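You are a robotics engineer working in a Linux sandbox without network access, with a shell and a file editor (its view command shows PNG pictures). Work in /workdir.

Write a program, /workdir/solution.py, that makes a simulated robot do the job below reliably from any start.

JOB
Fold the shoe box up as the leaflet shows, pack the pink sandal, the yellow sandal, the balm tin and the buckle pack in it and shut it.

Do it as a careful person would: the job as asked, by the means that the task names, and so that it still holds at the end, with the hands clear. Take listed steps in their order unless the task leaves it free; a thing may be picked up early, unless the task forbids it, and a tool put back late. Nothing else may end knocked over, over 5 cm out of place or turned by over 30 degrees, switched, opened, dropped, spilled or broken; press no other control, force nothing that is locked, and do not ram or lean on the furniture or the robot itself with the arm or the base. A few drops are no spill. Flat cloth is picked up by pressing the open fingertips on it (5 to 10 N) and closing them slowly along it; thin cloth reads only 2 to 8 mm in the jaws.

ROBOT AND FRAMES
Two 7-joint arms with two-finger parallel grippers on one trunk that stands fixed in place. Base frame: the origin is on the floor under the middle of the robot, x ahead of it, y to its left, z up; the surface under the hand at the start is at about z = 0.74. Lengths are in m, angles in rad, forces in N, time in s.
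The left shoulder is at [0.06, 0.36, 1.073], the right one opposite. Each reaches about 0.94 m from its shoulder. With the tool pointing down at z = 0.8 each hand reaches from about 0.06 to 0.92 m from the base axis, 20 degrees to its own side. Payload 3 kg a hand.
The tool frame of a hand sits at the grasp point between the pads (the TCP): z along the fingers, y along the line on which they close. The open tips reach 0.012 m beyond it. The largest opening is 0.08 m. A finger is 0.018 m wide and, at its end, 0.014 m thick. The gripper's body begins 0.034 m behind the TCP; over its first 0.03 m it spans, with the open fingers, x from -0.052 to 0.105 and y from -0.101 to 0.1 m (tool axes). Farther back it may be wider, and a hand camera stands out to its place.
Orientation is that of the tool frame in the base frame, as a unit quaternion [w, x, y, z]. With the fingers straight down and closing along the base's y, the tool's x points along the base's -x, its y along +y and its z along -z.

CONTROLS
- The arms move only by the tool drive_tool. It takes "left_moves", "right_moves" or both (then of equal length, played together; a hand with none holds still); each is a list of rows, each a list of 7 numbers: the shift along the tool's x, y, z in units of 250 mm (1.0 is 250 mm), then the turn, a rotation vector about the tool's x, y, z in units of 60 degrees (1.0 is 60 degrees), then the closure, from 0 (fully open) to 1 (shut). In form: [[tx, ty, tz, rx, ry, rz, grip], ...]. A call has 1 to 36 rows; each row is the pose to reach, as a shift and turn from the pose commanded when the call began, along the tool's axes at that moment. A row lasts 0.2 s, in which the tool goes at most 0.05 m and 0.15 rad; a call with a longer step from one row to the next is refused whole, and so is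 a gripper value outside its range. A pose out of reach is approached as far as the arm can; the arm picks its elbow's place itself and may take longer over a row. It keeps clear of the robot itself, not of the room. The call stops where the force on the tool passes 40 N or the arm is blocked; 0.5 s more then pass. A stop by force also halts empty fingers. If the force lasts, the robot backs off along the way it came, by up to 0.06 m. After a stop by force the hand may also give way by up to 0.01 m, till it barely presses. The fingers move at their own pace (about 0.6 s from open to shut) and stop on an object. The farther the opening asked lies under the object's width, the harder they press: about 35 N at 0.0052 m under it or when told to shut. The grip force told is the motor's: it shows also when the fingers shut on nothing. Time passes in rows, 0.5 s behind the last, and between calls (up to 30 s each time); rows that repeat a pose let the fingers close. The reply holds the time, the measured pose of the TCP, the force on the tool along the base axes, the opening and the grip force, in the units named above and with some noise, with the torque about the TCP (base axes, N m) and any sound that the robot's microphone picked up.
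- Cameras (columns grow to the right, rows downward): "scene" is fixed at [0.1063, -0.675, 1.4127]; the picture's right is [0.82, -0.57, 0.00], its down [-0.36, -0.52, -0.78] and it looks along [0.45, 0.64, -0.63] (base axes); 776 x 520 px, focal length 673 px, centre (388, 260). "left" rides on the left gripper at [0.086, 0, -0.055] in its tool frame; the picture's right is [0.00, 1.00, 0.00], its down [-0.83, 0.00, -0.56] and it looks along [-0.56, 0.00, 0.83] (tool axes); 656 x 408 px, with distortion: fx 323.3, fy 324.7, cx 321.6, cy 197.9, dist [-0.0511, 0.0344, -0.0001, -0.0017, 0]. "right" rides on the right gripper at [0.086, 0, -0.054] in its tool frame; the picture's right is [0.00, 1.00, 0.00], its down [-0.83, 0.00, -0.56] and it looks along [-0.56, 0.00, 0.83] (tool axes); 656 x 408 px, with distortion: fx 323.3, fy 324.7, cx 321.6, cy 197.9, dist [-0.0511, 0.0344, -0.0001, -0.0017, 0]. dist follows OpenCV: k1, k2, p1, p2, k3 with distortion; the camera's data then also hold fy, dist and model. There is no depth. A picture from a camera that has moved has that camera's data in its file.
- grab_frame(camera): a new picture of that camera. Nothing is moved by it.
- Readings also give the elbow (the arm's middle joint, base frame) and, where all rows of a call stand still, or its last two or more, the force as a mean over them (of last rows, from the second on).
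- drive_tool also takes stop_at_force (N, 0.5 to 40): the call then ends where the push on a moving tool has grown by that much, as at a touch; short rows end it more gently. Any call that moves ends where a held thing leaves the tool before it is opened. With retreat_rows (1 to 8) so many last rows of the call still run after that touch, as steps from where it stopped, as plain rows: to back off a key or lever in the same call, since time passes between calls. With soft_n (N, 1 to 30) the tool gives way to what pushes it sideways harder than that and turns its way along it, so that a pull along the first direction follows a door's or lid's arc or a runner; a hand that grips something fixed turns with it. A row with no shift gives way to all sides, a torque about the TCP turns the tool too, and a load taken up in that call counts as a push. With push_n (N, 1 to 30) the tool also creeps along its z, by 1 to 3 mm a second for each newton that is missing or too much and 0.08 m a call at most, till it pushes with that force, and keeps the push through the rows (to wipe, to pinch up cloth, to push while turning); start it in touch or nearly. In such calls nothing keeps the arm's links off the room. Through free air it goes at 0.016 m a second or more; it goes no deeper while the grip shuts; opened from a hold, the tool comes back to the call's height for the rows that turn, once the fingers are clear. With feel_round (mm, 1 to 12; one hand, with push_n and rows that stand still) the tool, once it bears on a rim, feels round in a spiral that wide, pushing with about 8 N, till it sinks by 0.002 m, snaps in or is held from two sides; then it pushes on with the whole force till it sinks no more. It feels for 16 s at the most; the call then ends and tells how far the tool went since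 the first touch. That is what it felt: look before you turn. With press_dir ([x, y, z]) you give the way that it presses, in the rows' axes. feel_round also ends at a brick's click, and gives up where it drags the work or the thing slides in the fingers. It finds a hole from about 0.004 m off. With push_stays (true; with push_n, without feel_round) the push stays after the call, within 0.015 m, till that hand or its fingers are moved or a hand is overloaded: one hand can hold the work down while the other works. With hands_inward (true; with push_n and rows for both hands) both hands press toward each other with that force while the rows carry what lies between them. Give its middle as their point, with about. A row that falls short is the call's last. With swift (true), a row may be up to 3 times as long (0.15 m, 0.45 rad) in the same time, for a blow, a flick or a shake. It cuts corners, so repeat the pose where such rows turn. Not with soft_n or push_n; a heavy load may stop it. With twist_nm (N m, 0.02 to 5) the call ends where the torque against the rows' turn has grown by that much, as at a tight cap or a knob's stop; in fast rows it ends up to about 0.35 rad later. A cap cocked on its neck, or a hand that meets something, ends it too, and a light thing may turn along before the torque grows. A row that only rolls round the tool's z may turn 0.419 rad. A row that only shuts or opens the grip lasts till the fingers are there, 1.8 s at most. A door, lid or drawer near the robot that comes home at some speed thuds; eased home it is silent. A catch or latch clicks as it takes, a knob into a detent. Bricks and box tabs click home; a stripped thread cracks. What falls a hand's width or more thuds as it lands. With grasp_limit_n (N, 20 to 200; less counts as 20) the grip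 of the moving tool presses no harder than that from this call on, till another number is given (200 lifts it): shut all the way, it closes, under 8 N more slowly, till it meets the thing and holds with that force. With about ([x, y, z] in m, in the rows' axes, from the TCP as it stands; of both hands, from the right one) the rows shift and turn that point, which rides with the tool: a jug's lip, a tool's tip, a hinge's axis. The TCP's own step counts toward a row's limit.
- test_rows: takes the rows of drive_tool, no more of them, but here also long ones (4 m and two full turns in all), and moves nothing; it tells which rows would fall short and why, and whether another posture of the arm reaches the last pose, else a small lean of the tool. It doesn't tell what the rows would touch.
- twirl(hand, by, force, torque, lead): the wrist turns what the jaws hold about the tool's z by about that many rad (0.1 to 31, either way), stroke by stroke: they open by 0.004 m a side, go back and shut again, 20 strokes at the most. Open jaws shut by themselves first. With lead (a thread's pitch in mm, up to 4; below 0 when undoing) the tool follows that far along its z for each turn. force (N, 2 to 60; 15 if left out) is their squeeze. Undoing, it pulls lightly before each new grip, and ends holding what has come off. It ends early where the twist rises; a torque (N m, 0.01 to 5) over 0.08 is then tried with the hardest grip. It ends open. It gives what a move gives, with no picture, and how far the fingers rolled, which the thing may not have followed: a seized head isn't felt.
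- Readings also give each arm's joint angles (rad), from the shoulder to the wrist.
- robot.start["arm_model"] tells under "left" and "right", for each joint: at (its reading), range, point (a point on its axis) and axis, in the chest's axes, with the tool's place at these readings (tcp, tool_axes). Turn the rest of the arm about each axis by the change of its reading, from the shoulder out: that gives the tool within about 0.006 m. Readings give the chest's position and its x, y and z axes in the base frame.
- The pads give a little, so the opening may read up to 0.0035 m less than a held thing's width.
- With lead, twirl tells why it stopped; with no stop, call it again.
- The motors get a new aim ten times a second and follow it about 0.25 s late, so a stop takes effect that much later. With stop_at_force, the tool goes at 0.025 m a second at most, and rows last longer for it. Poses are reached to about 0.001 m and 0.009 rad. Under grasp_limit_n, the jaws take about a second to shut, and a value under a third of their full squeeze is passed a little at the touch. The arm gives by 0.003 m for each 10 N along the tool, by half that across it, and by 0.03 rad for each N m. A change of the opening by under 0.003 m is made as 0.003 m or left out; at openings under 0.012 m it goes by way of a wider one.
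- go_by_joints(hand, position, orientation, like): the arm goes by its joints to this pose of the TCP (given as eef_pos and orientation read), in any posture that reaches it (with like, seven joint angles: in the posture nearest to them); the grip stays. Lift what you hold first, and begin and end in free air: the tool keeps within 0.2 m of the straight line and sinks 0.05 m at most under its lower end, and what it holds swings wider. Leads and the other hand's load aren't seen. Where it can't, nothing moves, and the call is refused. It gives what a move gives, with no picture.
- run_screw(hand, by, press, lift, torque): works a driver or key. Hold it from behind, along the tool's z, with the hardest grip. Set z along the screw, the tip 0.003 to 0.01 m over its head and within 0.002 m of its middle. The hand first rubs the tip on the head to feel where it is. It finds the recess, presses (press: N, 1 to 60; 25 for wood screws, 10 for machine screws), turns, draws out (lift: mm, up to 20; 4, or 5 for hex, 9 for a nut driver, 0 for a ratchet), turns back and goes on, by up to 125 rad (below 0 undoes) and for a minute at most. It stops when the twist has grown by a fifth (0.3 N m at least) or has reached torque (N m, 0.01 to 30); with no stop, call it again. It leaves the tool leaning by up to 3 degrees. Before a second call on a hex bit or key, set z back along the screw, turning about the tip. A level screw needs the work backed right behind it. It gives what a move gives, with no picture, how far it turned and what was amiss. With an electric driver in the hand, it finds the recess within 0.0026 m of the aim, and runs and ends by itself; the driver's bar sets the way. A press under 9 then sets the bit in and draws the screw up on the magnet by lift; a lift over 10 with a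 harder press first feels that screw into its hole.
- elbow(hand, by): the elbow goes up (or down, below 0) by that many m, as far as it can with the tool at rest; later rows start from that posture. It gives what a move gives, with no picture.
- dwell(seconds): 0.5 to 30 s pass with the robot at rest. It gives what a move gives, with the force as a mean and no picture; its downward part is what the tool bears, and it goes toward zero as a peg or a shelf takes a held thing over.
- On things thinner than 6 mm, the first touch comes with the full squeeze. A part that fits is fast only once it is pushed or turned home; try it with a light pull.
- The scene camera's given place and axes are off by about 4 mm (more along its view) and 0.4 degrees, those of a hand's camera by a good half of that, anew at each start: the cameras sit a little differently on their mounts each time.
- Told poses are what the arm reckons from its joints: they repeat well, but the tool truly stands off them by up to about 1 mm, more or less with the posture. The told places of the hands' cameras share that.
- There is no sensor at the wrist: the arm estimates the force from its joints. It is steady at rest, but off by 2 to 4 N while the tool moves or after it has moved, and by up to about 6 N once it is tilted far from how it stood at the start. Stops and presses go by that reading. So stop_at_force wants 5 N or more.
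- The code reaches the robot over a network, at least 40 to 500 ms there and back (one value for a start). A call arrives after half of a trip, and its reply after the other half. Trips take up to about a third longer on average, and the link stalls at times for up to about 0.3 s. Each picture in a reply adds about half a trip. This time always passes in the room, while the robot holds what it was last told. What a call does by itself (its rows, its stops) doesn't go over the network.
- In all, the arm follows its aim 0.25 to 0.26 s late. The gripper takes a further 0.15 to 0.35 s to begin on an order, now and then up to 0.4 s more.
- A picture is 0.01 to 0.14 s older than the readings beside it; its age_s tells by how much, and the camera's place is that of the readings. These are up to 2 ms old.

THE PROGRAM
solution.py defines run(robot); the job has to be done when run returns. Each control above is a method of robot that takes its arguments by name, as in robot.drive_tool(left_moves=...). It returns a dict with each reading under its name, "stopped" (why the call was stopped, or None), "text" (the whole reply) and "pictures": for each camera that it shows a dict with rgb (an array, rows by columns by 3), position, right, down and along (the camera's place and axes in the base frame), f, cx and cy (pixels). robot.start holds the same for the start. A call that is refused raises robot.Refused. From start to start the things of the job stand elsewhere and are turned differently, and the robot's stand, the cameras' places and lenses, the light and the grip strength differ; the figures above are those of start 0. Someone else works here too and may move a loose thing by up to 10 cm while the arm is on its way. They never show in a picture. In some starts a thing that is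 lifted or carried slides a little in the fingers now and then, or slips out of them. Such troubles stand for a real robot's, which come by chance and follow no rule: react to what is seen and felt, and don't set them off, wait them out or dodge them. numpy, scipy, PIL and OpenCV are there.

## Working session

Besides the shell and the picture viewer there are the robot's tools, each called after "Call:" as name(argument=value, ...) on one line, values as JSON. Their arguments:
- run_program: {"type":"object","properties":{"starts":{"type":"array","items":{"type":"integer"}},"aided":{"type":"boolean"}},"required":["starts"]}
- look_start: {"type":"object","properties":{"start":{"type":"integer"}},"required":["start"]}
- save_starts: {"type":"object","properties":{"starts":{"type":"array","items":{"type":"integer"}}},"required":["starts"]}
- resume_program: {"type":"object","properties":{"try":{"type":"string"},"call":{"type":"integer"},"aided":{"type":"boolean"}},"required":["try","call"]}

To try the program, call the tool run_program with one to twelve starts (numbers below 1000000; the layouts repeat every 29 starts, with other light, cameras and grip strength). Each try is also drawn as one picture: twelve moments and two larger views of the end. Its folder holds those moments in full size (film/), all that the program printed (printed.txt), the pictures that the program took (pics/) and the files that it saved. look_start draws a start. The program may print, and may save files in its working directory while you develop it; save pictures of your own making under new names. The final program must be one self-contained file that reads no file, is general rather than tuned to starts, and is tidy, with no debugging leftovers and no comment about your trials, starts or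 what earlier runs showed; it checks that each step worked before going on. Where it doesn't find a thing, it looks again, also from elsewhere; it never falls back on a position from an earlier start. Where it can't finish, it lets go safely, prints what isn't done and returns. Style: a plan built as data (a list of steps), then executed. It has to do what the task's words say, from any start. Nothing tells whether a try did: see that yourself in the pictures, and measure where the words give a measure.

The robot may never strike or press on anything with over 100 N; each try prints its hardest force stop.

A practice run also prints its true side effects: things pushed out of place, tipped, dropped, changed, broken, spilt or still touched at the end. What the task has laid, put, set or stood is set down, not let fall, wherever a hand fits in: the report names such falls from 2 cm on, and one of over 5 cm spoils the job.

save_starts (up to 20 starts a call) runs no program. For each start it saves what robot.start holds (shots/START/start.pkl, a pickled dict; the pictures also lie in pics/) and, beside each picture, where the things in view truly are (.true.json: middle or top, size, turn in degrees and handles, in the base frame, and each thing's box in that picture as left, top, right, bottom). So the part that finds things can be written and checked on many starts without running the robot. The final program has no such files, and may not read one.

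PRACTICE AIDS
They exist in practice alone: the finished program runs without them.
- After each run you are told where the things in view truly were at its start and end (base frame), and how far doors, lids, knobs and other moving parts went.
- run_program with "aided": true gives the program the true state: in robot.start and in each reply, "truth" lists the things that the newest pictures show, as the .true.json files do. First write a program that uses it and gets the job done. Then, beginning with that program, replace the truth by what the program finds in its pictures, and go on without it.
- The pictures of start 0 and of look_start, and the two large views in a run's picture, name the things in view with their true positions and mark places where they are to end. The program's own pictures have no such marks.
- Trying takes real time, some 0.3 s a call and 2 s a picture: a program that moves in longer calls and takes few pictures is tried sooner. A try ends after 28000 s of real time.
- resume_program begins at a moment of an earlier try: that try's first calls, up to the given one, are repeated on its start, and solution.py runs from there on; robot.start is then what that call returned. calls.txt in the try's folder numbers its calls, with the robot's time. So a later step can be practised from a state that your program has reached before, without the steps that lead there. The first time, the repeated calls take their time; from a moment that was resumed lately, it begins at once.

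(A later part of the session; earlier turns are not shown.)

```bash
cd /workdir && cat src/a_head.py src/e_arms.py src/f_job.py
```

```text
"""Folds the shoe box from its flat blank, packs four things in it and shuts it.

Lengths are in mm and angles in degrees.  The room frame is the robot's base frame with its origin raised to the
table top.  The box frame has its origin under the middle of the box's floor, u pointing away from the robot and
v toward the front wall, which lies to the robot's left.
"""
from dataclasses import dataclass, replace

import cv2
import numpy as np
from scipy.optimize import least_squares
from scipy.spatial.transform import Rotation

TABLE_HEIGHT = 740.0
HANDS = ('left', 'right')


class Trouble(Exception):
    """A step did not work."""


def vec(*values):
    return np.array(values, float)


def sin(degrees):
    return np.sin(np.radians(degrees))


def cos(degrees):
    return np.cos(np.radians(degrees))


def wrap(degrees, period=360):
    return (degrees + period / 2) % period - period / 2


def turn_about(axis, degrees):
    return cv2.Rodrigues(np.asarray(axis, float) * np.radians(degrees))[0]


X, Y, Z = np.eye(3)


def rx(degrees):
    return turn_about(X, degrees)


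def ry(degrees):
    return turn_about(Y, degrees)


def rz(degrees):
    return turn_about(Z, degrees)


def placed(pose, points):
    """Takes points (2D or 3D) from the frame that stands at pose = (x, y, yaw) into the room."""
    points = np.asarray(points, float)
    size = points.shape[-1]
    return points @ rz(pose[2])[:size, :size].T + vec(pose[0], pose[1], 0)[:size]


def seen_from(pose, points):
    """The inverse of placed."""
    points = np.asarray(points, float)
    size = points.shape[-1]
    return (points - vec(pose[0], pose[1], 0)[:size]) @ rz(pose[2])[:size, :size]


def rectangle(x0, x1, y0, y1):
    return vec((x0, y0), (x1, y0), (x1, y1), (x0, y1))


def descend(cost, start, steps, halvings):
    """Pattern search; returns the best values and their cost."""
    best, steps = np.array(start, float), np.array(steps, float)
    lowest = cost(best)
    for _ in range(halvings):
        improved = True
        while improved:
            improved = False
            for step in np.vstack([np.diag(steps), -np.diag(steps)]):
                value = cost(best + step)
                if value < lowest:
                    best, lowest, improved = best + step, value, True
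        steps /= 2
    return best, lowest


# ---------------------------------------------------------------------------------------------------- the arms

DOWN = np.diag([-1.0, 1.0, -1.0])                           # fingers down, closing along v, camera toward the robot
ACROSS = {'left': rz(-90) @ DOWN, 'right': rz(90) @ DOWN}   # fingers down, closing along u, camera on its own side
WIDE = 80.0             # the jaws' largest opening
TIP = 12.0              # from the grasp point to the finger's end
FINGER = 14.0           # a finger's thickness
HALF_FINGER = 9.0       # half a finger's width
WRIST = 210.0           # from the grasp point back to the wrist
WRIST_OFFSET = 88.0     # from the wrist to the forearm's end
FOLDED_ARM = 216.0      # the least distance from the shoulder to the forearm's end
SHOULDER_HEIGHT = 333.0
ORIGIN = vec(0, 0, 0)
ELBOW_OUT = [-1.87, 0.55, 2.01, 2.25, -0.53, 1.2, 0.41]     # joint angles of either arm


@dataclass(frozen=True)
class Pose:
    """A hand's grasp point, its turn and its opening."""
    place: np.ndarray
    turn: np.ndarray
    gap: float = WIDE

    @classmethod
    def with_point(cls, point, at, turn, gap):
        """The pose that puts a point of the hand (tool axes) at a place."""
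        return cls(at - turn @ point, turn, gap)

    def shifted(self, x=0, y=0, z=0):
        return replace(self, place=self.place + (x, y, z))

    def at_height(self, z):
        return self.shifted(z=z - self.place[2])

    def opened(self, gap):
        return replace(self, gap=gap)

    def within(self, frame):
        """This pose, given in the frame (x, y, yaw), as a pose in the room."""
        return Pose(placed(frame, self.place), rz(frame[2]) @ self.turn, self.gap)

    def turn_to(self, other):
        return Rotation.from_matrix(self.turn.T @ other.turn).as_rotvec(degrees=True)

    def toward(self, other, share):
        return Pose(self.place + share * (other.place - self.place), self.turn @ turn_about(self.turn_to(other), share),
                    self.gap + share * (other.gap - self.gap))


def uncramped(hand, pose):
    """The pose, leaned outward about the grasp point if the wrist would come closer to the shoulder than it can."""
    wrist = pose.place - WRIST * pose.turn[:, 2] - vec(*SHOULDER[hand], SHOULDER_HEIGHT)
    distance = np.hypot(*wrist[:2])
    lacking = WRIST_OFFSET + np.sqrt(max(FOLDED_ARM ** 2 - wrist[2] ** 2, 0)) - distance
    return replace(pose, turn=turn_about(np.cross(Z, wrist) / distance, np.degrees(max(lacking, 0) / WRIST)) @ pose.turn)


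class Arms:
    """Drives the hands along lists of poses and keeps the last readings."""

    def __init__(self, robot):
        self.robot, self.reply, self.heard = robot, robot.start, ''
        self.aim = {hand: self.measured(hand) for hand in HANDS}

    def measured(self, hand):
        w, x, y, z = self.reply[f'{hand}_orientation']
        return Pose(np.array(self.reply[f'{hand}_eef_pos']) * 1000 - TABLE_HEIGHT * Z,
                    Rotation.from_quat([x, y, z, w]).as_matrix(), self.reply[f'{hand}_finger_gap'] * 1000)

    def force(self, hand):
        return np.array(self.reply[f'{hand}_force'])

    def call(self, control, **arguments):
        try:
            self.reply = getattr(self.robot, control)(**arguments)
        except self.robot.Refused as refusal:
            raise Trouble(f'the robot refused a move: {refusal}') from refusal
        self.heard += ''.join(line for line in self.reply['text'].splitlines() if line.startswith('heard'))

    def wait(self, seconds):
        self.call('dwell', seconds=seconds)

    def rows_of(self, paths, step):
        """Cuts the paths, which are played together, into steps that fit in a row."""
        rows, last = [], {hand: self.aim[hand] for hand in paths}
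        for k in range(max(map(len, paths.values()))):
            goal = {hand: path[min(k, len(path) - 1)] for hand, path in paths.items()}
            count = 1 + int(max(max(np.linalg.norm(goal[hand].place - last[hand].place) / step,
                                    np.linalg.norm(last[hand].turn_to(goal[hand])) / 7.5) for hand in paths) - 1e-6)
            rows += [{hand: last[hand].toward(goal[hand], (i + 1) / count) for hand in paths} for i in range(count)]
            last = goal
        return rows

    def attempt(self, paths, step=40, **options):
        """Drives along the paths; returns why the arms fell short of their end, or None."""
        rows = self.rows_of(paths, step)
        rows = self.rows_of({hand: [uncramped(hand, row[hand]) for row in rows] for hand in paths}, step)
        for first in range(0, len(rows), 36):
            batch = rows[first:first + 36]
            moves = {f'{hand}_moves': [[*map(float, self.aim[hand].turn.T @ (row[hand].place - self.aim[hand].place) / 250),
                                        *map(float, self.aim[hand].turn_to(row[hand]) / 60),
                                        float(np.clip(1 - row[hand].gap / WIDE, 0, 1))] for row in batch] for hand in paths}
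            self.call('drive_tool', **moves, **options)
            failure = self.reply['stopped'] or ('a pose is out of reach' if 'out of reach' in self.reply['text'] else None)
            for hand in paths:
                self.aim[hand] = batch[-1][hand]
                if failure:
                    self.aim[hand] = self.measured(hand).opened(self.aim[hand].gap)
                elif 'push_n' in options:
                    self.aim[hand] = replace(self.aim[hand], place=self.measured(hand).place)
            if failure:
                return failure
        return None

    def drive(self, paths, step=40, **options):
        failure = self.attempt(paths, step, **options)
        if failure:
            raise Trouble(failure)

    def settle(self, hands):
        """In free air a hand stands where it is told to, which shows how far a press has shifted its aim."""
        for hand in hands:
            aim, measured = self.aim[hand], self.measured(hand)
            if np.linalg.norm(aim.place - measured.place) > 1.2:
                self.aim[hand] = replace(self.aim[hand], place=measured.place)
            if np.linalg.norm(aim.turn_to(measured)) > 0.7:
                self.aim[hand] = replace(self.aim[hand], turn=measured.turn)

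    def lift(self, hands, height):
        low = [hand for hand in hands if self.aim[hand].place[2] < height - 5]
        if low:
            self.attempt({hand: [self.aim[hand].at_height(height)] for hand in low})
            self.settle(low)

    def travel(self, goals, height=110):
        """Takes hands to their goals through free air, at no less than this height."""
        self.lift(goals, height)
        paths = {}
        for hand, goal in goals.items():
            over = goal.at_height(max(goal.place[2], height))
            halfway = self.aim[hand].toward(over, 0.5)
            if np.linalg.norm(self.aim[hand].turn_to(over)) > 120:
                halfway = replace(halfway, turn=rz((wrist_yaw(hand, self.aim[hand]) + wrist_yaw(hand, over)) / 2) @ DOWN)
            paths[hand] = [halfway, over, goal]
        self.drive(paths)
        self.settle(goals)

    def elbow_aside(self, hand):
        """How far the elbow stands outward of the upright plane through the shoulder and the wrist."""
        pose, shoulder = self.measured(hand), vec(*SHOULDER[hand], 0)
        outward = np.cross(Z, pose.place - WRIST * pose.turn[:, 2] - shoulder) * np.sign(shoulder[1])
        return (np.array(self.reply[f'{hand}_elbow']) * 1000 - shoulder) @ outward / np.linalg.norm(outward)

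    def raise_elbow(self, hand):
        """An upright elbow lets the hand work close to its own shoulder."""
        if abs(self.elbow_aside(hand)) > 130:
            self.call('elbow', hand=hand, by=0.3)

    def spread_elbow(self, hand):
        """An elbow turned outward leaves room for the other arm."""
        if not 90 < self.elbow_aside(hand) < 270:
            self.travel({hand: Pose(vec(540, SHOULDER[hand][1], 340), DOWN)}, 300)
            self.call('go_by_joints', hand=hand, position=self.reply[f'{hand}_eef_pos'],
                      orientation=self.reply[f'{hand}_orientation'], like=ELBOW_OUT)
            self.aim[hand] = self.measured(hand).opened(WIDE)


WRIST_MIDDLE = {'left': -60, 'right': 60}


def wrist_yaw(hand, pose):
    """The hand's turn about the vertical from DOWN, counted the way that its wrist can turn."""
    yaw = np.degrees(np.arctan2(-pose.turn[0, 1], pose.turn[1, 1]))
    return WRIST_MIDDLE[hand] + wrap(yaw - WRIST_MIDDLE[hand])


# ---------------------------------------------------------------------------------------------------- the job's state

LOOKOUT = {'left': Pose(vec(0, 160, 150), ACROSS['left']), 'right': Pose(vec(0, -280, 150), ACROSS['right'])}
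SURVEY_ROUNDS = [[(410, 260, 390, 25), (500, 300, 340, 0)], [(450, 150, 420, 15), (560, 380, 380, 10)],
                 [(380, 380, 340, 20), (660, 240, 350, 0)]]


def check(condition, complaint):
    if not condition:
        raise Trouble(complaint)


@dataclass(frozen=True)
class Hold:
    """How one hand keeps the blank in place while the other folds: by pressing on it or by gripping its front wall."""
    hand: str
    pose: Pose
    grips: bool = False
    crowded: bool = False   # the folding arm, too, has to turn its elbow out of the way


ON_FLOOR = Hold('right', Pose(vec(0, -48, 18), rx(16) @ ACROSS['right'], 70))
BETWEEN_SIDES = Hold('right', Pose(vec(0, -62, 18), rx(20) @ DOWN, 0))
ON_LID = Hold('right', Pose(vec(0, -195, 18), rx(8) @ ACROSS['right'], 70))
ON_LID_ROOT = Hold('left', Pose(vec(0, -149, 18.4), rx(-20) @ ACROSS['left'], 70))
ON_INNER_WALL = Hold('left', Pose(vec(0, 167, 18), rx(-14) @ ACROSS['left'], 70))
BY_FRONT_WALL = Hold('left', Pose(vec(0, 78, 30), DOWN, 40), grips=True)


class Job:
    """The robot and all that it knows of the scene."""

    def __init__(self, robot):
        self.robot, self.arms = robot, Arms(robot)
        self.cameras = {hand: Camera(np.zeros(6)) for hand in HANDS}
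        self.box = self.table = self.work_pose = None
        self.things = {}        # the pose of each thing that lies on the table
        self.packed = []
        self.carried = None     # the hand that holds a thing
        self.holding = None     # the hold last taken on the blank
        self.surveys = 0
        self.outcomes = [{}]    # what the creases worked on since the last look may have come to

    def view(self, hand):
        return View(self.cameras[hand], self.robot.grab_frame(camera=hand)['pictures'][hand])

    def angle(self, name):
        return self.box.angles[name]

    def safe_height(self):
        """The height at which the fingers pass over the whole box."""
        return max(110, max(polygon[:, 2].max() for polygon in self.box.polygons()) + 40) if self.box else 300

    def attempt(self, hand, path, **options):
        return self.arms.attempt({hand: [pose.within(self.box.pose) for pose in path]}, **options)

    def go(self, hand, path, **options):
        """Drives a hand along poses given in the box frame."""
        self.arms.drive({hand: [pose.within(self.box.pose) for pose in path]}, **options)

    def work(self, hand, path, **options):
        """As go, for strokes against the holding hand; a jolt stops both hands, and both then take up their work again."""
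        for _ in range(2):
            if not self.attempt(hand, path, **options):
                return
            self.press()
            reached = seen_from(self.box.pose, self.arms.aim[hand].place)
            path = path[np.argmin([np.linalg.norm(pose.place - reached) for pose in path]):]
        self.go(hand, path, **options)

    def go_both(self, left, right, **options):
        self.arms.drive({hand: [pose.within(self.box.pose) for pose in path] for hand, path in zip(HANDS, (left, right))}, **options)

    def travel(self, **goals):
        height = self.safe_height()
        self.arms.travel({hand: goal.within(self.box.pose) for hand, goal in goals.items()}, height)

    def lookout(self, hand):
        return LOOKOUT[hand].at_height(max(LOOKOUT[hand].place[2], self.safe_height()))

    def survey_views(self):
        """Pictures of the whole table from high up, from other places at each call."""
        views = []
        for x, y, z, lean in SURVEY_ROUNDS[self.surveys % len(SURVEY_ROUNDS)]:
            self.arms.travel({hand: Pose(vec(x, side * y, z), ry(lean) @ DOWN) for hand, side in zip(HANDS, (1, -1))}, 340)
            views += [self.view(hand) for hand in HANDS]
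        self.surveys += 1
        return views

    def find_things(self, views, names):
        """Notes where the views show the named things; returns the names of those not seen."""
        poses = {name: spot(name, views, ROOM) for name in names}
        self.things |= {name: pose for name, pose in poses.items() if pose is not None}
        return [name for name, pose in poses.items() if pose is None]

    def expect(self, *outcomes):
        """Each outcome gives likely angles of the creases about to be worked on; the next look decides among them."""
        self.outcomes = outcomes

    def look(self, hands):
        """Brings the box's pose and angles up to date."""
        views = [self.view(hand) for hand in hands]
        box, met, mismatch = min((track_box(views, Box(self.box.pose, self.box.angles | outcome), list(outcome), self.table.leaflet_x)
                                  for outcome in self.outcomes), key=lambda fit: fit[2])
        check(len(met) > 40 and mismatch < 0.2, 'the box is not seen as it should be')
        self.box, self.outcomes = box, [{}]
        return views

    def look_from_lookout(self, hand):
        self.travel(**{hand: self.lookout(hand)})
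        return self.look([hand])

    def hold(self, hold):
        """Sends the other hand to its lookout, looks, and takes hold of the blank."""
        worker, = set(HANDS) - {hold.hand}
        for hand in HANDS if hold.crowded else [hold.hand]:
            self.arms.spread_elbow(hand)
        self.travel(**{worker: self.lookout(worker), hold.hand: hold.pose.at_height(self.safe_height())})
        if not hold.crowded:
            self.arms.raise_elbow(worker)
        self.look([worker])
        self.holding = hold
        if hold.grips:
            self.go(hold.hand, [hold.pose.shifted(z=50), hold.pose, hold.pose.opened(0)])
            check(5 < self.arms.measured(hold.hand).gap < 14, 'the front wall is not in the jaws')
        else:
            self.go(hold.hand, [hold.pose.shifted(z=z) for z in (72, 17, 4, 1, 0, -1, -2, -3, -4)])
            self.press()

    def press(self):
        hand = self.holding.hand
        if not self.holding.grips:
            self.arms.drive({hand: [self.arms.aim[hand]] * 6}, push_n=22, push_stays=True)

    def let_go(self, hold):
        if hold.grips:
            self.go(hold.hand, [hold.pose.opened(30)] * 3)
        self.arms.lift([hold.hand], 110)

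    def withdraw(self):
        """Sets down what is carried, opens the jaws and takes both hands straight up and aside."""
        arms = self.arms
        if self.carried:
            arms.attempt({self.carried: [arms.aim[self.carried].at_height(TIP)]}, stop_at_force=6)
            self.carried = None
        for hand in HANDS:
            gap = arms.measured(hand).gap
            if gap > 2 and arms.aim[hand].gap < gap - 2:
                arms.attempt({hand: [arms.aim[hand].opened(min(WIDE, gap + 12))] * 3})
            arms.lift([hand], self.safe_height())
        if self.box:
            self.travel(**{hand: self.lookout(hand) for hand in HANDS})


# ---------------------------------------------------------------------------------------------------- getting ready

def survey(job):
    """Finds the blank, the things and the free part of the table, and calibrates the hand cameras on the blank."""
    views = job.survey_views()
    job.box = find_blank(views)
    check(job.box, 'the blank is not in sight')
    job.arms.travel({hand: LOOKOUT[hand].at_height(190).within(job.box.pose) for hand in HANDS}, 190)
    close = [job.view(hand) for hand in HANDS]
    job.box, _ = fit_edges(views + close, job.box, cameras=list(job.cameras.values()))
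    check(all(len(fit_edges([view], job.box)[1]) > 150 for view in close), 'the blank has moved between the pictures')
    missing = [name for name in job.find_things(views, SHAPES) if name not in job.things]
    check(not missing, f'not found: {", ".join(missing)}')
    footprints = [SHAPES[name].footprint(pose) for name, pose in job.things.items()]
    job.table = Table(views, job.box.polygons() + footprints)
    job.work_pose = job.table.work_pose(footprints, cramped_y=52)
```

```bash
cd /workdir && cat src/h_lid.py src/i_pack.py src/j_plan.py
```

```text
# ---------------------------------------------------------------------------------------------------- the lid

LID = 153.0
WALL = 49.2
RAISED = {'back wall': 44, 'lid': 10}
SHUT = {'back wall': 89, 'lid': 92, 'flap': 87}
SPRUNG = {'back wall': 52, 'lid': 50, 'flap': 48}


def lid_point(wall, lid, distance=LID, outside=0):
    """A point of the lid, by its distance from the lid's crease, with the back wall and the lid at these angles."""
    slope = wall + lid
    return vec(0, -81.5 - WALL * cos(wall) - distance * cos(slope) - outside * sin(slope),
               HALF_CARD + WALL * sin(wall) + distance * sin(slope) - outside * cos(slope))


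def raise_lid(job):
    """Lifts the lid by its flap, then pushes it on from behind, which creases the back wall and the lid."""
    take_hold(job, BY_FRONT_WALL)

    def on_flap(wall, lid, gap, distance=32):
        lean = np.interp(wall + lid, [0, 36, 66], [-6, -4, 18])
        return Pose(lid_point(wall, lid) + distance * vec(0, sin(lean), cos(lean)), rx(-lean) @ DOWN, gap)

    def behind(slope):
        lid = np.interp(slope, [10, 105, 120], [0, 15, 30])
        lean = np.interp(slope, [20, 60], [42, 32])
        if slope < 90 - lean:
            at = lid_point(slope - lid, lid, LID + HALF_CARD, HALF_CARD) - 15 * vec(0, -sin(lean), cos(lean))
        else:
            at = lid_point(slope - lid, lid, LID - 15, HALF_CARD)
        return Pose.with_point(vec(-HALF_FINGER, 0, TIP), at, rx(lean) @ ACROSS['right'], 70)

    job.expect(RAISED, {'back wall': 0, 'lid': 0})
    if job.angle('back wall') < 15:
        job.travel(right=on_flap(0, 0, 70, 80))
        job.go('right', [on_flap(0, 0, gap) for gap in (70, 0, 0)])
        check(job.arms.measured('right').gap > 1, 'the flap is not in the jaws')
        job.go('right', [on_flap(wall, wall / 10, 0) for wall in range(4, 61, 4)])
        job.arms.wait(3)
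        job.go('right', [on_flap(wall, 1, 0) for wall in (50, 40, 30)] + [on_flap(30, 1, 50)] * 2 + [on_flap(30, 1, 50, 90)])
        job.box.angles['back wall'] = 25
    job.travel(right=behind(20).shifted(y=-50, z=90))
    job.go('right', [behind(20).shifted(y=-20)] + [behind(slope) for slope in range(20, 116, 5)])
    job.arms.wait(8)
    job.go('right', [behind(slope) for slope in range(105, 34, -10)] + [behind(35).shifted(y=-50, z=30)])
    job.box.angles |= RAISED
    job.let_go(BY_FRONT_WALL)
    job.look_from_lookout('left')
    check(job.angle('back wall') > 25, 'the back wall stays flat')


LID_GAP = 60.0


def behind_lid(slope):
    """The right hand's front finger pushing the outside of the lid, which stands at this slope."""
    wall = np.interp(slope, [50, 110], [42, 85])
    distance = np.interp(slope, [55, 90, 105], [149, 124, 109])
    return Pose.with_point(vec(0, LID_GAP / 2 + FINGER, TIP), lid_point(wall, slope - wall, distance, HALF_CARD), rx(50) @ DOWN, LID_GAP)


def astride_lid(rest, sink=0):
    """The right hand's rear finger behind the back wall, its front finger on the lid, which has this angle yet to go."""
    lean = rest + np.degrees(np.arcsin((8.7 * cos(rest) - 2 * sin(rest) + HALF_CARD - sink) / LID_GAP))
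    return Pose.with_point(vec(0, -LID_GAP / 2, TIP), vec(0, -83.5, 42), rx(lean) @ DOWN, LID_GAP)


def felt_rest(job):
    """The angle that the lid has yet to go, as the finger on it tells."""
    hand = job.arms.measured('right')
    _, v, z = seen_from(job.box.pose, hand.place + hand.turn @ vec(0, hand.gap / 2, TIP)) - lid_point(90, 0, 0)
    return np.degrees(np.arctan2(z - HALF_CARD, v))


def in_front(v, z, lean):
    """The left hand, leaning back from the box, with the edge of its fingertips at (v, z)."""
    return Pose.with_point(vec(-HALF_FINGER, 0, TIP), vec(0, v, z), rx(-lean) @ ACROSS['left'], LID_GAP)


def on_flap(rest, bend):
    """The left fingertips on the middle of the flap, bent by so much, of a lid that has this angle yet to go."""
    slant, distance = bend - rest, min(29, 1.4 * rest)
    return in_front(-81.5 + LID * cos(rest) + distance * cos(slant) + HALF_CARD * sin(slant),
                    WALL + HALF_CARD + LID * sin(rest) - distance * sin(slant) + HALF_CARD * cos(slant), min(35, 6 + rest))


def shut_lid(job):
    """The right hand folds the lid over while the left backs the box, then tucks the flap in behind the front wall."""
    job.travel(**{hand: job.lookout(hand) for hand in HANDS})
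    job.look(['left'])
    job.expect(SHUT, SPRUNG, RAISED | {'flap': 48})
    slope = job.angle('back wall') + job.angle('lid')
    if slope < 85:
        push = [behind_lid(slope) for slope in np.linspace(min(50, slope - 5), 105, 12)]
    else:
        push = [astride_lid(45).shifted(y=-y) for y in range(100, 30, -10)]
    job.travel(left=in_front(100, 80, 25), right=push[0].shifted(y=-60, z=30))
    job.go('left', [in_front(95, 35, 25), in_front(84, 35, 25)])
    job.go('right', [push[0].shifted(y=-15)] + push)
    PEEK(job, 'left', 'pushed')
    job.go('right', [astride_lid(45).shifted(y=-y) for y in (28, 0)], step=8)
    PEEK(job, 'left', 'astride')
    job.go('left', [in_front(140, 35, 25), in_front(140, 140, 35)])
    job.go('right', [astride_lid(rest) for rest in (40, 36, 32, 28)])
    for bends in ((0, 30, 60), (75, 90), (100, 110)):
        PEEK(job, 'left', f'rest {felt_rest(job):.1f}')
        job.go('left', [on_flap(felt_rest(job), bend) for bend in bends], step=8)
    last = 28
    for rests in ((25, 22), (19, 17), (14, 12)):
        PEEK(job, 'left', f'rest {felt_rest(job):.1f}')
        lag, last = felt_rest(job) - last + 0.5, rests[-1]
        job.go_both([on_flap(rest + lag, 122 - rest / 2) for rest in rests], [astride_lid(rest) for rest in rests], step=6)
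    PEEK(job, 'left', f'rest {felt_rest(job):.1f}')
    job.go('left', [in_front(80, 68, 18), in_front(140, 100, 18)], step=10)
    PEEK(job, 'left', f'rest {felt_rest(job):.1f}')
    job.go('right', [astride_lid(rest) for rest in (9, 6, 3, 0)] + [astride_lid(0, sink=3)] * 2)
    job.arms.wait(3)
    PEEK(job, 'left', f'rest {felt_rest(job):.1f}')
    job.go('right', [astride_lid(0).shifted(y=-5, z=5), astride_lid(0).shifted(y=-40, z=20), astride_lid(0).shifted(y=-90, z=60)])
    job.box.angles |= SPRUNG
    job.travel(**{hand: job.lookout(hand) for hand in HANDS})
    job.look(HANDS)
    check(job.angle('back wall') + job.angle('lid') > 174, 'the lid has sprung open')


# ---------------------------------------------------------------------------------------------------- moving the things

GRIP_HEIGHT = 20.0
GRIP_FORCE = 20
FINGERS = [rectangle(-11, 11, 17, 60), rectangle(-11, 11, -60, -17)]
HAND_OUTLINE = vec((32, 100), (-32, 100), (32, -100), (-32, -100), (52, 0), (-105, 22), (-105, -22), (32, 50), (32, -50))


def hand_for(pose):
    return 'left' if pose[1] > 0 else 'right'


def grip_pose(x, y, yaw, gap):
    return Pose(vec(x, y, GRIP_HEIGHT), rz(yaw) @ DOWN, gap)


def room_for_hand(job, name, hand, x, y, yaw):
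    """The least room that the hand has round it when it grips at (x, y) with this yaw; below zero if it can't."""
    if abs(wrap(yaw - WRIST_MIDDLE[hand])) > 125:
        return -100
    others = [SHAPES[other].footprint(pose) for other, pose in job.things.items() if other != name]
    crowded = any(overlap(placed((x, y, yaw), finger), others) for finger in FINGERS)
    return ROOM.read(job.table.room, placed((x, y, yaw), HAND_OUTLINE)).min().clip(max=30) - 35 * crowded


def locate(job, name):
    """Looks at a thing from close above; if it is not where it was, looks all over the table."""
    for search in (False, True, True):
        if search and job.find_things(job.survey_views(), [name]):
            continue
        pose = job.things[name]
        hand = hand_for(pose)
        over = pose[:2] - SHOULDER[hand]
        over = SHOULDER[hand] + over * min(1, (REACH - 60) / np.linalg.norm(over))
        job.arms.travel({hand: Pose(vec(min(over[0], job.table.leaflet_x - 20), over[1], 200), DOWN)}, job.safe_height())
        pose = spot(name, [job.view(hand)], Chart.around(pose, 190, 2))
        if pose is not None:
            job.things[name] = pose
            return hand
    raise Trouble(f'the {name} is not found')


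def pick(job, name):
    """Takes a thing up from the table; returns the hand and the thing's yaw less the hand's."""
    shape, arms = SHAPES[name], job.arms
    hand = locate(job, name)
    for _ in range(4):
        x, y, yaw = job.things[name]
        spacing = {'balm tin': 15, 'buckle pack': 90}.get(name, 180)
        twist = max(range(0, 360, spacing), key=lambda twist: room_for_hand(job, name, hand, x, y, yaw - twist)
                    - 0.05 * abs(wrap(yaw - twist - WRIST_MIDDLE[hand] / 2)) - 5 * (spacing == 90 and twist % 180 > 0))
        arms.travel({hand: grip_pose(x, y, yaw - twist, WIDE).at_height(120)})
        pose = spot(name, [job.view(hand)], Chart.around((x, y), 190, 2), leniency=0.1)
        check(pose is not None, f'the {name} is no longer under the hand')
        job.things[name] = pose = vec(*pose[:2], yaw + wrap(pose[2] - yaw, 360 if spacing == 180 else 180) * (spacing > 15))
        if np.hypot(*(pose[:2] - (x, y))) < 12 and abs(pose[2] - yaw) < 15:
            break
    width = shape.size[twist % 180 == 0]
    grip = grip_pose(*placed(pose, (0, -2 if spacing == 180 else 0)), pose[2] - twist, min(WIDE, width + 20))
    arms.drive({hand: [grip.shifted(z=50), grip.shifted(z=shape.size[2] - 4)]}, step=20)
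    arms.drive({hand: [grip]}, step=4, stop_at_force=8)
    arms.drive({hand: [grip.opened(0)]}, grasp_limit_n=GRIP_FORCE)
    check(width - 20 < arms.measured(hand).gap < width + 4, f'the {name} is not in the jaws')
    job.carried = hand
    return hand, twist


def carry(job, name, hand, path):
    failure = job.arms.attempt({hand: [pose.opened(0) for pose in path]}, step=25)
    if job.arms.measured(hand).gap < 12:
        job.carried = None
        raise Trouble(f'the {name} has slipped out of the jaws')
    check(not failure, failure)


def set_down(job, name, hand, goal, height):
    """Carries the thing at this height to over the goal, lowers it till it stands and lets go."""
    arms = job.arms
    start = arms.aim[hand].at_height(height)
    yaws = np.linspace(wrist_yaw(hand, start), wrist_yaw(hand, goal), 4)
    way = [replace(start.toward(goal.at_height(height), k / 3), turn=rz(yaw) @ DOWN) for k, yaw in enumerate(yaws)]
    carry(job, name, hand, way + [goal.shifted(z=18)])
    arms.attempt({hand: [goal.shifted(z=-1.5).opened(0)]}, step=4, stop_at_force=7)
    gap = arms.measured(hand).gap + 7
    job.carried = None
    arms.attempt({hand: [arms.aim[hand].opened(gap)] * 3})
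    arms.drive({hand: [arms.aim[hand].opened(gap).at_height(110)]}, grasp_limit_n=200)
    arms.settle([hand])


def swept_zone(job):
    """The parts of the table that the box and the hands pass over in sliding and folding."""
    outline = cv2.convexHull(np.float32(np.vstack([panel.outline for panel in PANELS.values()]) * 1.04))[:, 0]
    way = slide_path(job.box.pose, job.work_pose)
    return work_zone(job.work_pose) + [placed(pose, polygon) for pose in way for polygon in (outline, rectangle(-40, 40, -395, 255))]


def parking_place(job, name, hand, twist):
    """The nearest pose of a thing that is out of the way and leaves room for the hand."""
    shape, pose = SHAPES[name], job.things[name]
    others = [SHAPES[other].footprint(other_pose) for other, other_pose in job.things.items() if other != name]
    room = np.minimum(job.table.inland - 22, ROOM.distance(ROOM.paint(swept_zone(job) + others)) - 12)
    rim = np.vstack([np.linspace(a, b, 5) for a, b in zip(shape.footprint(ORIGIN), np.roll(shape.footprint(ORIGIN), 1, 0))])
    places = [(x, y) for x in range(260, 800, 12) for y in np.sign(SHOULDER[hand][1]) * np.arange(100, 480, 12)
              if 260 < np.hypot(*((x, y) - SHOULDER[hand])) < REACH - 40]
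    candidates = [vec(*place, yaw + twist) for place in places for yaw in (pose[2] - twist, 0, 1.5 * WRIST_MIDDLE[hand])]
    for goal in sorted(candidates, key=lambda goal: np.hypot(*(goal - pose)[:2]) + 0.3 * abs(wrap(goal[2] - pose[2]))):
        if ROOM.read(room, placed(goal, rim)).min() > 0 and room_for_hand(job, name, hand, *goal[:2], goal[2] - twist) > 10:
            return goal
    raise Trouble(f'there is no free place for the {name}')


def clear_the_way(job):
    """Sets aside each thing that lies where the blank or the hands have to go."""
    for name in SHAPES:
        if name in job.things and overlap(SHAPES[name].footprint(job.things[name]), swept_zone(job)):
            hand, twist = pick(job, name)
            goal = parking_place(job, name, hand, twist)
            set_down(job, name, hand, grip_pose(*goal[:2], goal[2] - twist, 0), GRIP_HEIGHT + 45)
            job.things[name] = goal
            locate(job, name)


def pack(job, name, u, v):
    """Puts a thing in the box at (u, v), the jaws closing along u."""
    job.look_from_lookout('left')
    hand, _ = pick(job, name)
    if hand == 'right':
        job.travel(left=job.lookout('left').shifted(y=110))
    goal = Pose(vec(u, v, GRIP_HEIGHT + 2 * HALF_CARD), ACROSS[hand], 0).within(job.box.pose)
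    set_down(job, name, hand, goal, job.safe_height() + 15 if hand == 'right' else 105)
    job.travel(**{hand: job.lookout(hand)})
    del job.things[name]
    job.packed.append(name)


def part_sandals(job):
    """Opens the jaws between the sandals, which makes room for the small things."""
    job.look_from_lookout('left')
    between = Pose(vec(0, -5, TIP + 6), ACROSS['left'], 0)
    job.travel(left=between.at_height(100))
    job.go('left', [between.shifted(z=20), between], step=20)
    job.go('left', [between.opened(gap) for gap in (*range(10, 60, 6), 60, 60, 60, 40, 40, 40)] + [between.opened(40).at_height(110)])


# ---------------------------------------------------------------------------------------------------- the plan

PLAN = [
    ('find the blank and the things', survey),
    ('make room for folding', clear_the_way),
    ('square the blank up', square_up),
    ('prise up the near side', prise, 'near side'),
    ('prise up the far side', prise, 'far side'),
    ('stand the far side up', crease_side, 'far side'),
    ('stand the near side up', crease_side, 'near side'),
    ('fold the near front ear in', fold_ear, 'near front ear'),
    ('fold the far front ear in', fold_ear, 'far front ear'),
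    ('fold the near back ear in', fold_ear, 'near back ear'),
    ('fold the far back ear in', fold_ear, 'far back ear'),
    ('stand the front wall up', raise_front),
    ('roll the inner wall in till its tabs click', close_front),
    ('make room for the right arm', shift_for_wings),
    ('prise up the near wing', prise, 'near wing'),
    ('fold the near wing', crease_wing, 'near wing'),
    ('prise up the far wing', prise, 'far wing'),
    ('fold the far wing', crease_wing, 'far wing'),
    ('prise up the flap', prise, 'flap'),
    ('fold the flap', crease_flap),
    ('raise the back wall and the lid', raise_lid),
    ('pack the pink sandal', pack, 'pink sandal', 50, -5),
    ('pack the yellow sandal', pack, 'yellow sandal', -50, -5),
    ('make room between the sandals', part_sandals),
    ('pack the balm tin', pack, 'balm tin', 0, -35),
    ('pack the buckle pack', pack, 'buckle pack', 0, 26),
    ('shut the lid', shut_lid),
]
TRIES = 6


def carry_out(job, title, action, *arguments):
    """Runs a step, again after each trouble; tells whether it worked in the end."""
    for _ in range(TRIES):
        try:
            action(job, *arguments)
            return True
        except Trouble as trouble:
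            print(f'{title}: {trouble}')
        try:
            job.withdraw()
        except Trouble as trouble:
            print(f'taking the hands away: {trouble}')
    return False


def run(robot):
    job = Job(robot)
    for number, step in enumerate(PLAN):
        if not carry_out(job, *step):
            print('Not done: ' + '; '.join(title for title, *_ in PLAN[number:]))
            return
    print('The box is folded, packed and shut.')
```

```bash
cd /workdir && cat src/g_fold.py
```

```text
# ---------------------------------------------------------------------------------------------------- folding

@dataclass(frozen=True)
class Fold:
    """A panel as the folding hand meets it: the pad of the outer finger works on its free edge.

    Places are given as (r, z): outward from the crease and up from the table."""
    name: str
    hand: str
    turn: np.ndarray
    length: float           # from the crease to the free edge
    along: float            # where along the crease the finger works
    hold: Hold
    table_z: float = 0.0    # the table's height as felt by this finger

    @property
    def outward(self):
        return PANELS[self.name].outward

    @property
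    def pad_end(self):
        return vec(0, np.sign(self.outward @ self.turn[:, 1]) * WIDE / 2, TIP)

    def pad(self, r, z, tilt=2.5):
        """The pad's end at (r, z); the tilt keeps the other finger off the card."""
        axis = np.cross(Z, self.outward)
        at = self.outward * (PANELS[self.name].crease + r) + np.abs(axis) * self.along + (z + self.table_z) * Z
        return Pose.with_point(self.pad_end, at, turn_about(axis, tilt) @ self.turn, WIDE)

    def pinning(self, r, z):
        """As pad, but with the other finger kept just over the card, so that only this panel can rise."""
        return self.pad(r, z, min(2.5, np.degrees(np.arcsin((4 - z) / (WIDE if z < 4 else WIDE + FINGER)))))

    def underside(self, distance, angle):
        return distance * cos(angle) + HALF_CARD * sin(angle), HALF_CARD + distance * sin(angle) - HALF_CARD * cos(angle)

    def arc(self, start, end, overlap, squeeze=0, tilt=lambda angle: 3, pace=8):
        """Takes the panel from one angle to another, the pad reaching beyond its edge by overlap."""
        poses = []
        for angle in np.linspace(start, end, int(abs(end - start) / pace) + 2):
            lean = tilt(angle)
            if angle < 90 - lean:
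                r, z = self.underside(self.length, angle)
                r -= overlap * sin(lean) + squeeze * np.clip((60 - angle) / 40, 0, 1)
                poses.append(self.pad(r, max(z - overlap, 0), lean))
            else:
                poses.append(self.pad(*self.underside(self.length - overlap, angle), lean))
        return poses

    def under_edge(self, depth):
        """Slides the pad in along the table, against an edge that stands a little off it."""
        places = [(6, 70), (6, 15), (6, 5), (6, 2), (4, 0.5)] + [(r, 0) for r in range(2, -depth - 1, -2)]
        return [self.pad(self.length + r, z) for r, z in places]


FOLDS = {fold.name: fold for fold in (
    Fold('near side', 'left', ACROSS['left'], 49.7, 58, ON_FLOOR),
    Fold('far side', 'left', ACROSS['left'], 49.7, 58, ON_FLOOR),
    Fold('front wall', 'left', DOWN, 103.5, 0, BETWEEN_SIDES),
    Fold('near wing', 'right', ACROSS['right'], 42, -250, ON_LID_ROOT),
    Fold('far wing', 'right', ACROSS['right'], 42, -250, replace(ON_LID_ROOT, crowded=True)),
    Fold('flap', 'right', DOWN, 41.3, 0, BY_FRONT_WALL))}
EDGE_PUSH = 13      # N; with less the pad slips off the edge, with more the blank slides away


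def slide_path(start, goal):
    """Poses of the box on its way; it keeps away from the leaflet while it turns."""
    turn = wrap(goal[2] - start[2])
    count = int(np.hypot(*(goal - start)[:2]) / 8 + abs(turn) / 1.5) + 3
    return [start + share * vec(*(goal - start)[:2], turn) - 0.7 * abs(turn) * sin(180 * share) * X
            for share in np.linspace(0, 1, count)]


def is_square(job):
    error = job.box.pose - job.work_pose
    return (np.hypot(*error[:2]) < np.interp(job.work_pose[0], [375, 450], [12, 25]) and abs(wrap(error[2])) < 5
            and job.table.margin(job.box.pose) > min(2, job.table.margin(job.work_pose) - 4))


def take_by_ends(job):
    """Takes the blank lightly between the pads of both hands, at its two ends; returns the hands' poses."""
    def pads(*places):
        return [[fold.pad(fold.length + r, z, 3) for r, z in places] for fold in (FOLDS['front wall'], FOLDS['flap'])]

    job.travel(**LOOKOUT)
    job.look(HANDS)
    job.travel(**{hand: path[0] for hand, path in zip(HANDS, pads((8, 60)))})
    job.go_both(*pads((8, 15), (8, 5), (8, 2), (5, 1.5), (2, 1.5), (1, 1.5)))
    for depth in (0.5, 1.3, 2.1, 2.9):
        job.go_both(*pads((-depth, 1.5)))
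        if (job.arms.force('left') - job.arms.force('right')) @ rz(job.box.pose[2]) @ Y > 6:
            break
    return {hand: path[0] for hand, path in zip(HANDS, pads((-depth, 1.5)))}


def square_up(job):
    """Slides the box to where both hands can get at all its edges."""
    for _ in range(4):
        if is_square(job):
            return
        clear_the_way(job)
        if job.angle('front wall') > 80:
            job.hold(BY_FRONT_WALL)
            holding, loose = {'left': BY_FRONT_WALL.pose.opened(0)}, {'left': [BY_FRONT_WALL.pose.opened(30)] * 3}
        else:
            holding = take_by_ends(job)
            loose = {hand: [pose.shifted(y=8 * np.sign(pose.place[1]))] for hand, pose in holding.items()}
        way = slide_path(job.box.pose, job.work_pose)
        job.arms.attempt({hand: [pose.within(frame) for frame in way] for hand, pose in holding.items()})
        job.box.pose = min(way, key=lambda frame: np.linalg.norm(holding['left'].within(frame).place - job.arms.aim['left'].place))
        for hand, path in loose.items():
            job.go(hand, path)
        job.travel(**{hand: job.lookout(hand) for hand in HANDS})
        job.look(HANDS)
    check(is_square(job), 'the box does not slide into place')


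def take_hold(job, hold):
    square_up(job)
    job.hold(hold)


def edge_push(job, fold):
    return job.arms.force(fold.hand) @ rz(job.box.pose[2]) @ fold.outward


def bear_on_edge(job, fold, depth, z, push):
    """Moves the pad, which is this deep beyond the edge, on till it pushes hard enough; returns the new depth."""
    for _ in range(3):
        lacking = push - edge_push(job, fold)
        if lacking > 1:
            depth += np.clip(lacking / 1.5, 1.5, 3)
            job.work(fold.hand, [fold.pad(fold.length - depth, z)], step=1)
    return depth


def lift_edge(job, fold, angle, pad=Fold.pad):
    """Presses the pad against the edge of a flat panel, so that friction lifts it, and lets it down again.

    The crease keeps a little of the bend, enough for the pad to get a good hold of the edge afterwards.  Returns
    the fold with the table's height as it was felt."""
    length, hand, depth = fold.length, fold.hand, 7
    job.travel(**{hand: fold.pad(length + 6, 70)})
    job.go(hand, [fold.pad(length + 6, z) for z in (15, 6, 3, 2, 1, 0, -1, -2, -2)])
    felt = job.arms.measured(hand)
    fold = replace(fold, table_z=float(np.clip((felt.place + felt.turn @ fold.pad_end)[2], -2, 2)))
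    job.work(hand, [fold.pad(length + r, -0.8 - 0.7 * np.clip(-r / 5, 0, 1)) for r in (5, *range(3, -depth - 1, -1))])
    depth = bear_on_edge(job, fold, depth, -1.5, EDGE_PUSH - 1)
    for z in (0, 1.5, 3, 5, 8):
        depth += np.clip(0.7 + (EDGE_PUSH - edge_push(job, fold)) / 2.5, 0, 2)
        job.work(hand, [pad(fold, np.sqrt(length ** 2 - z ** 2) - depth, z)])
    angles = np.linspace(np.degrees(8 / length), angle, int(length * sin(angle) / 5))[1:]
    job.work(hand, [pad(fold, length * cos(a) - depth - 0.5, length * sin(a)) for a in angles])
    job.go(hand, [pad(fold, length * cos(a) - 0.8 * depth, length * sin(a)) for a in np.linspace(angle, 4, 5)[1:]]
           + [pad(fold, length + r, length * sin(4)) for r in (-depth / 3, 7)])
    return fold


def prise(job, name):
    """Gets a flat panel off the table and bends it far enough to stay well open."""
    fold = FOLDS[name]
    if job.angle(name) > 15:
        return
    take_hold(job, fold.hold)
    job.expect({name: 5})
    fold = lift_edge(job, fold, 24, Fold.pinning if name == 'flap' else Fold.pad)
    job.look_from_lookout(fold.hand)
    job.expect({name: 22})
    job.travel(**{fold.hand: fold.pad(fold.length + 6, 70)})
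    if name == 'flap':
        job.work(fold.hand, fold.under_edge(8))
        depth = bear_on_edge(job, fold, 8, 0, 11)
        edges = [(angle, *fold.underside(fold.length, angle)) for angle in range(12, 61, 6)]
        bend = [fold.pinning(r + max(z - 11, 0) * 7 / 94 - depth * np.clip((70 - angle) / 40, 0, 1), max(z - 7, 0))
                for angle, r, z in edges]
        job.go(fold.hand, bend + [fold.pinning(35, 29), fold.pinning(48, 20)])
    else:
        job.work(fold.hand, fold.under_edge(4) + fold.arc(12, 60, 7, squeeze=6)
                 + [fold.pad(fold.length - 2, 0.75 * fold.length), fold.pad(fold.length + 3, 70)])
    job.look_from_lookout(fold.hand)
    job.let_go(fold.hold)
    check(job.angle(name) > 15, f'the {name} stays flat')


def swing(job, fold, angle, seconds, overlap=11):
    """Folds a panel that stands off the table over to an angle and keeps it there while its crease yields."""
    start, brisk = np.clip(job.angle(fold.name), 15, 75), min(angle, 138)
    r, z = fold.underside(fold.length, start)
    job.travel(**{fold.hand: fold.pad(r + 8, 70)})
    job.work(fold.hand, [fold.pad(r + 8, max(z - overlap, 3))] + fold.arc(start, brisk, overlap))
    for pose in fold.arc(brisk, angle, overlap, pace=6)[1:] if angle > brisk else []:
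        job.work(fold.hand, [pose])
        if job.arms.force(fold.hand)[2] > 18:
            job.arms.wait(2)
    job.arms.wait(seconds)
    job.go(fold.hand, fold.arc(angle, 75, overlap, pace=15) + [fold.pad(22, 70)])


def crease_side(job, name):
    """Folds a side far over, so that it springs back to about upright."""
    take_hold(job, ON_LID)
    job.expect({name: 88} | {name.replace('side', ear): -20 for ear in ('front ear', 'back ear')})
    swing(job, replace(FOLDS[name], along=0), 166, 7)
    job.look_from_lookout('left')
    check(job.angle(name) > 78, f'the {name} does not stand')


def fold_ear(job, name):
    """Sweeps an ear round into the box with the edge of a finger, and well beyond square."""
    side = name.split()[0] + ' side'
    end, way = PANELS[side].outward[0], PANELS[name].outward[1]
    hand, hold, arm, angle, seconds = ('left', ON_LID, 46, 135, 5) if way > 0 else ('right', ON_INNER_WALL, 42, 150, 8)
    take_hold(job, hold)
    crease = 106.5 + 32 / np.tan(np.radians(job.angle(side)))

    def finger(a, clear=0):
        reach, other_face = (arm, 0) if a <= 90 else (arm - FINGER, FINGER)
        u = crease - reach * sin(a) + (HALF_CARD + clear) * cos(a) - other_face
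        v = 78.5 + reach * cos(a) + (HALF_CARD + clear) * sin(a) + HALF_FINGER
        return Pose(vec(end * (u - WIDE / 2), way * v, 24 + TIP), ACROSS[hand])

    start = min(-35, job.angle(name) - 5)
    job.expect({name: 85})
    job.travel(**{hand: finger(start, 12).shifted(z=60)})
    job.go(hand, [finger(start, 12)] + [finger(a) for a in np.linspace(start, angle, 15)])
    job.arms.wait(seconds)
    job.go(hand, [finger(a) for a in np.linspace(angle, 50, 6)] + [finger(50).shifted(z=60)])
    job.look_from_lookout(hand)
    check(job.angle(name) > 70, f'the {name} does not stay in')


def raise_front(job):
    """Stands the front wall up, together with the wall top and the inner wall that hang on it."""
    fold = FOLDS['front wall']
    take_hold(job, fold.hold)
    if job.angle('front wall') > 25:
        return
    job.expect({'front wall': 1})
    fold = lift_edge(job, fold, 15)
    job.look_from_lookout('left')
    job.expect({'front wall': 40})
    job.travel(left=fold.pad(fold.length + 6, 70))
    job.work('left', fold.under_edge(4) + fold.arc(5, 88, 8, squeeze=4, tilt=lambda a: np.clip(a / 2 - 2, 3, 33), pace=3.5))
    job.go('left', [fold.pad(40, 85, 33), fold.pad(75, 65, 25), fold.pad(100, 65, 20), fold.pad(110, 120, 3)])
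    job.look_from_lookout('left')
    check(job.angle('front wall') > 25, 'the front wall stays flat')


ROLL_GAP = 40.0
UNROLLED = {'front wall': 40, 'wall top': 0, 'inner wall': 0}
CURLED = {'front wall': 51, 'wall top': 37, 'inner wall': 58}
LOCKED = {'front wall': 89, 'wall top': 85, 'inner wall': 95}


def curl(job):
    return job.angle('wall top') + job.angle('inner wall')


def right_sides(job):
    """Sides that have sagged lift the ears into the inner wall's way."""
    for name in ('far side', 'near side'):
        job.expect({name: 90})
        swing(job, replace(FOLDS[name], along=0), 97, 2)
        job.look_from_lookout('left')
    check(min(job.angle('far side'), job.angle('near side')) > 85, 'a side leans outward')


def behind_inner_wall(wall, bend):
    """The inner finger on the outside of the inner wall, which is bent so far from a front wall at this angle."""
    slope = wall + bend
    if slope <= 90:
        reach, to_pad, overlap = 47.7, FINGER, 12
    elif slope <= 180:
        reach, to_pad, overlap = np.interp(slope, [90, 180], [38, 32 + FINGER]), FINGER, 0
    else:
        reach, to_pad, overlap = 32, 0, 0
    v = 81.5 + 49 * cos(wall) + 6.8 * cos(wall + bend / 2) + reach * cos(slope) + HALF_CARD * sin(slope)
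    z = HALF_CARD + 49 * sin(wall) + 6.8 * sin(wall + bend / 2) + reach * sin(slope) - HALF_CARD * cos(slope)
    return Pose(vec(0, v + to_pad + ROLL_GAP / 2, z - overlap + TIP), DOWN, ROLL_GAP)


def roll_in(job):
    """Pushes the front wall against the ears and rolls the inner wall over them; tells whether it went down."""
    bend = max(curl(job), 0) * (curl(job) > 15)
    rise = [behind_inner_wall(wall, bend) for wall in np.linspace(job.angle('front wall') - 10, 90, 12)]
    job.travel(left=rise[0].shifted(y=5, z=50))
    job.go('left', [rise[0].shifted(y=5)] + rise)
    job.go('left', [behind_inner_wall(90, angle) for angle in (*np.arange(bend + 10, 95, 10), 95)], step=5)
    job.attempt('left', [behind_inner_wall(90, angle) for angle in (105, 115, 130)], step=5, stop_at_force=18)
    if job.arms.measured('left').place[2] > 54:
        return False
    return not job.attempt('left', [Pose(vec(0, 65, 20), DOWN, ROLL_GAP)] * 2, step=4)


def lock_tabs(job):
    """Pinches the double wall and rocks the hand, which walks the tabs over the floor till they click into the slots."""
    arms = job.arms
    for v, gap in ((67.5, 35), (70, 30), (72.5, 25), (76, 0)):
        job.attempt('left', [Pose(vec(0, v, 20), DOWN, gap)] * 2, step=4)
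    for leans in [(4, 8, 12, 16, 8, 0)] + [(8, 18, 8, 0)] * 5:
        for lean in leans:
            outer_pad = vec(0, arms.measured('left').gap / 2, TIP)
            job.attempt('left', [Pose.with_point(outer_pad, vec(0, 83, 8), rx(-lean) @ DOWN, 0)] * 2, step=4)
        if 'click' in arms.heard:
            return


def close_front(job):
    """Rolls the inner wall in and locks it."""
    job.hold(ON_LID)
    if curl(job) < 150:
        right_sides(job)
        job.expect(LOCKED, CURLED, UNROLLED)
        job.arms.heard = ''
        if roll_in(job):
            lock_tabs(job)
        last = job.arms.aim['left']
        job.arms.attempt({'left': [last.opened(WIDE)] * 4 + [last.opened(WIDE).at_height(110)]})
        job.look_from_lookout('left')
    check('click' in job.arms.heard and job.angle('front wall') > 83, 'the tabs have not clicked home')


def shift_for_wings(job):
    if job.work_pose[0] < 410:
        job.work_pose = job.table.work_pose([], cramped_y=110)
    square_up(job)


def crease_wing(job, name):
    take_hold(job, FOLDS[name].hold)
    job.expect({name: 98})
    swing(job, FOLDS[name], 168, 8, overlap=10)
    job.look_from_lookout('right')
    check(job.angle(name) > 87, f'the {name} does not stand')


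def crease_flap(job):
    """Folds the flap only to square: it has to spring against the front wall to keep the lid shut."""
    take_hold(job, BY_FRONT_WALL)
    job.expect({'flap': 49})
    swing(job, FOLDS['flap'], 98, 2, overlap=10)
    job.look_from_lookout('right')
    job.let_go(BY_FRONT_WALL)
    check(job.angle('flap') > 35, 'the flap does not stand')
```

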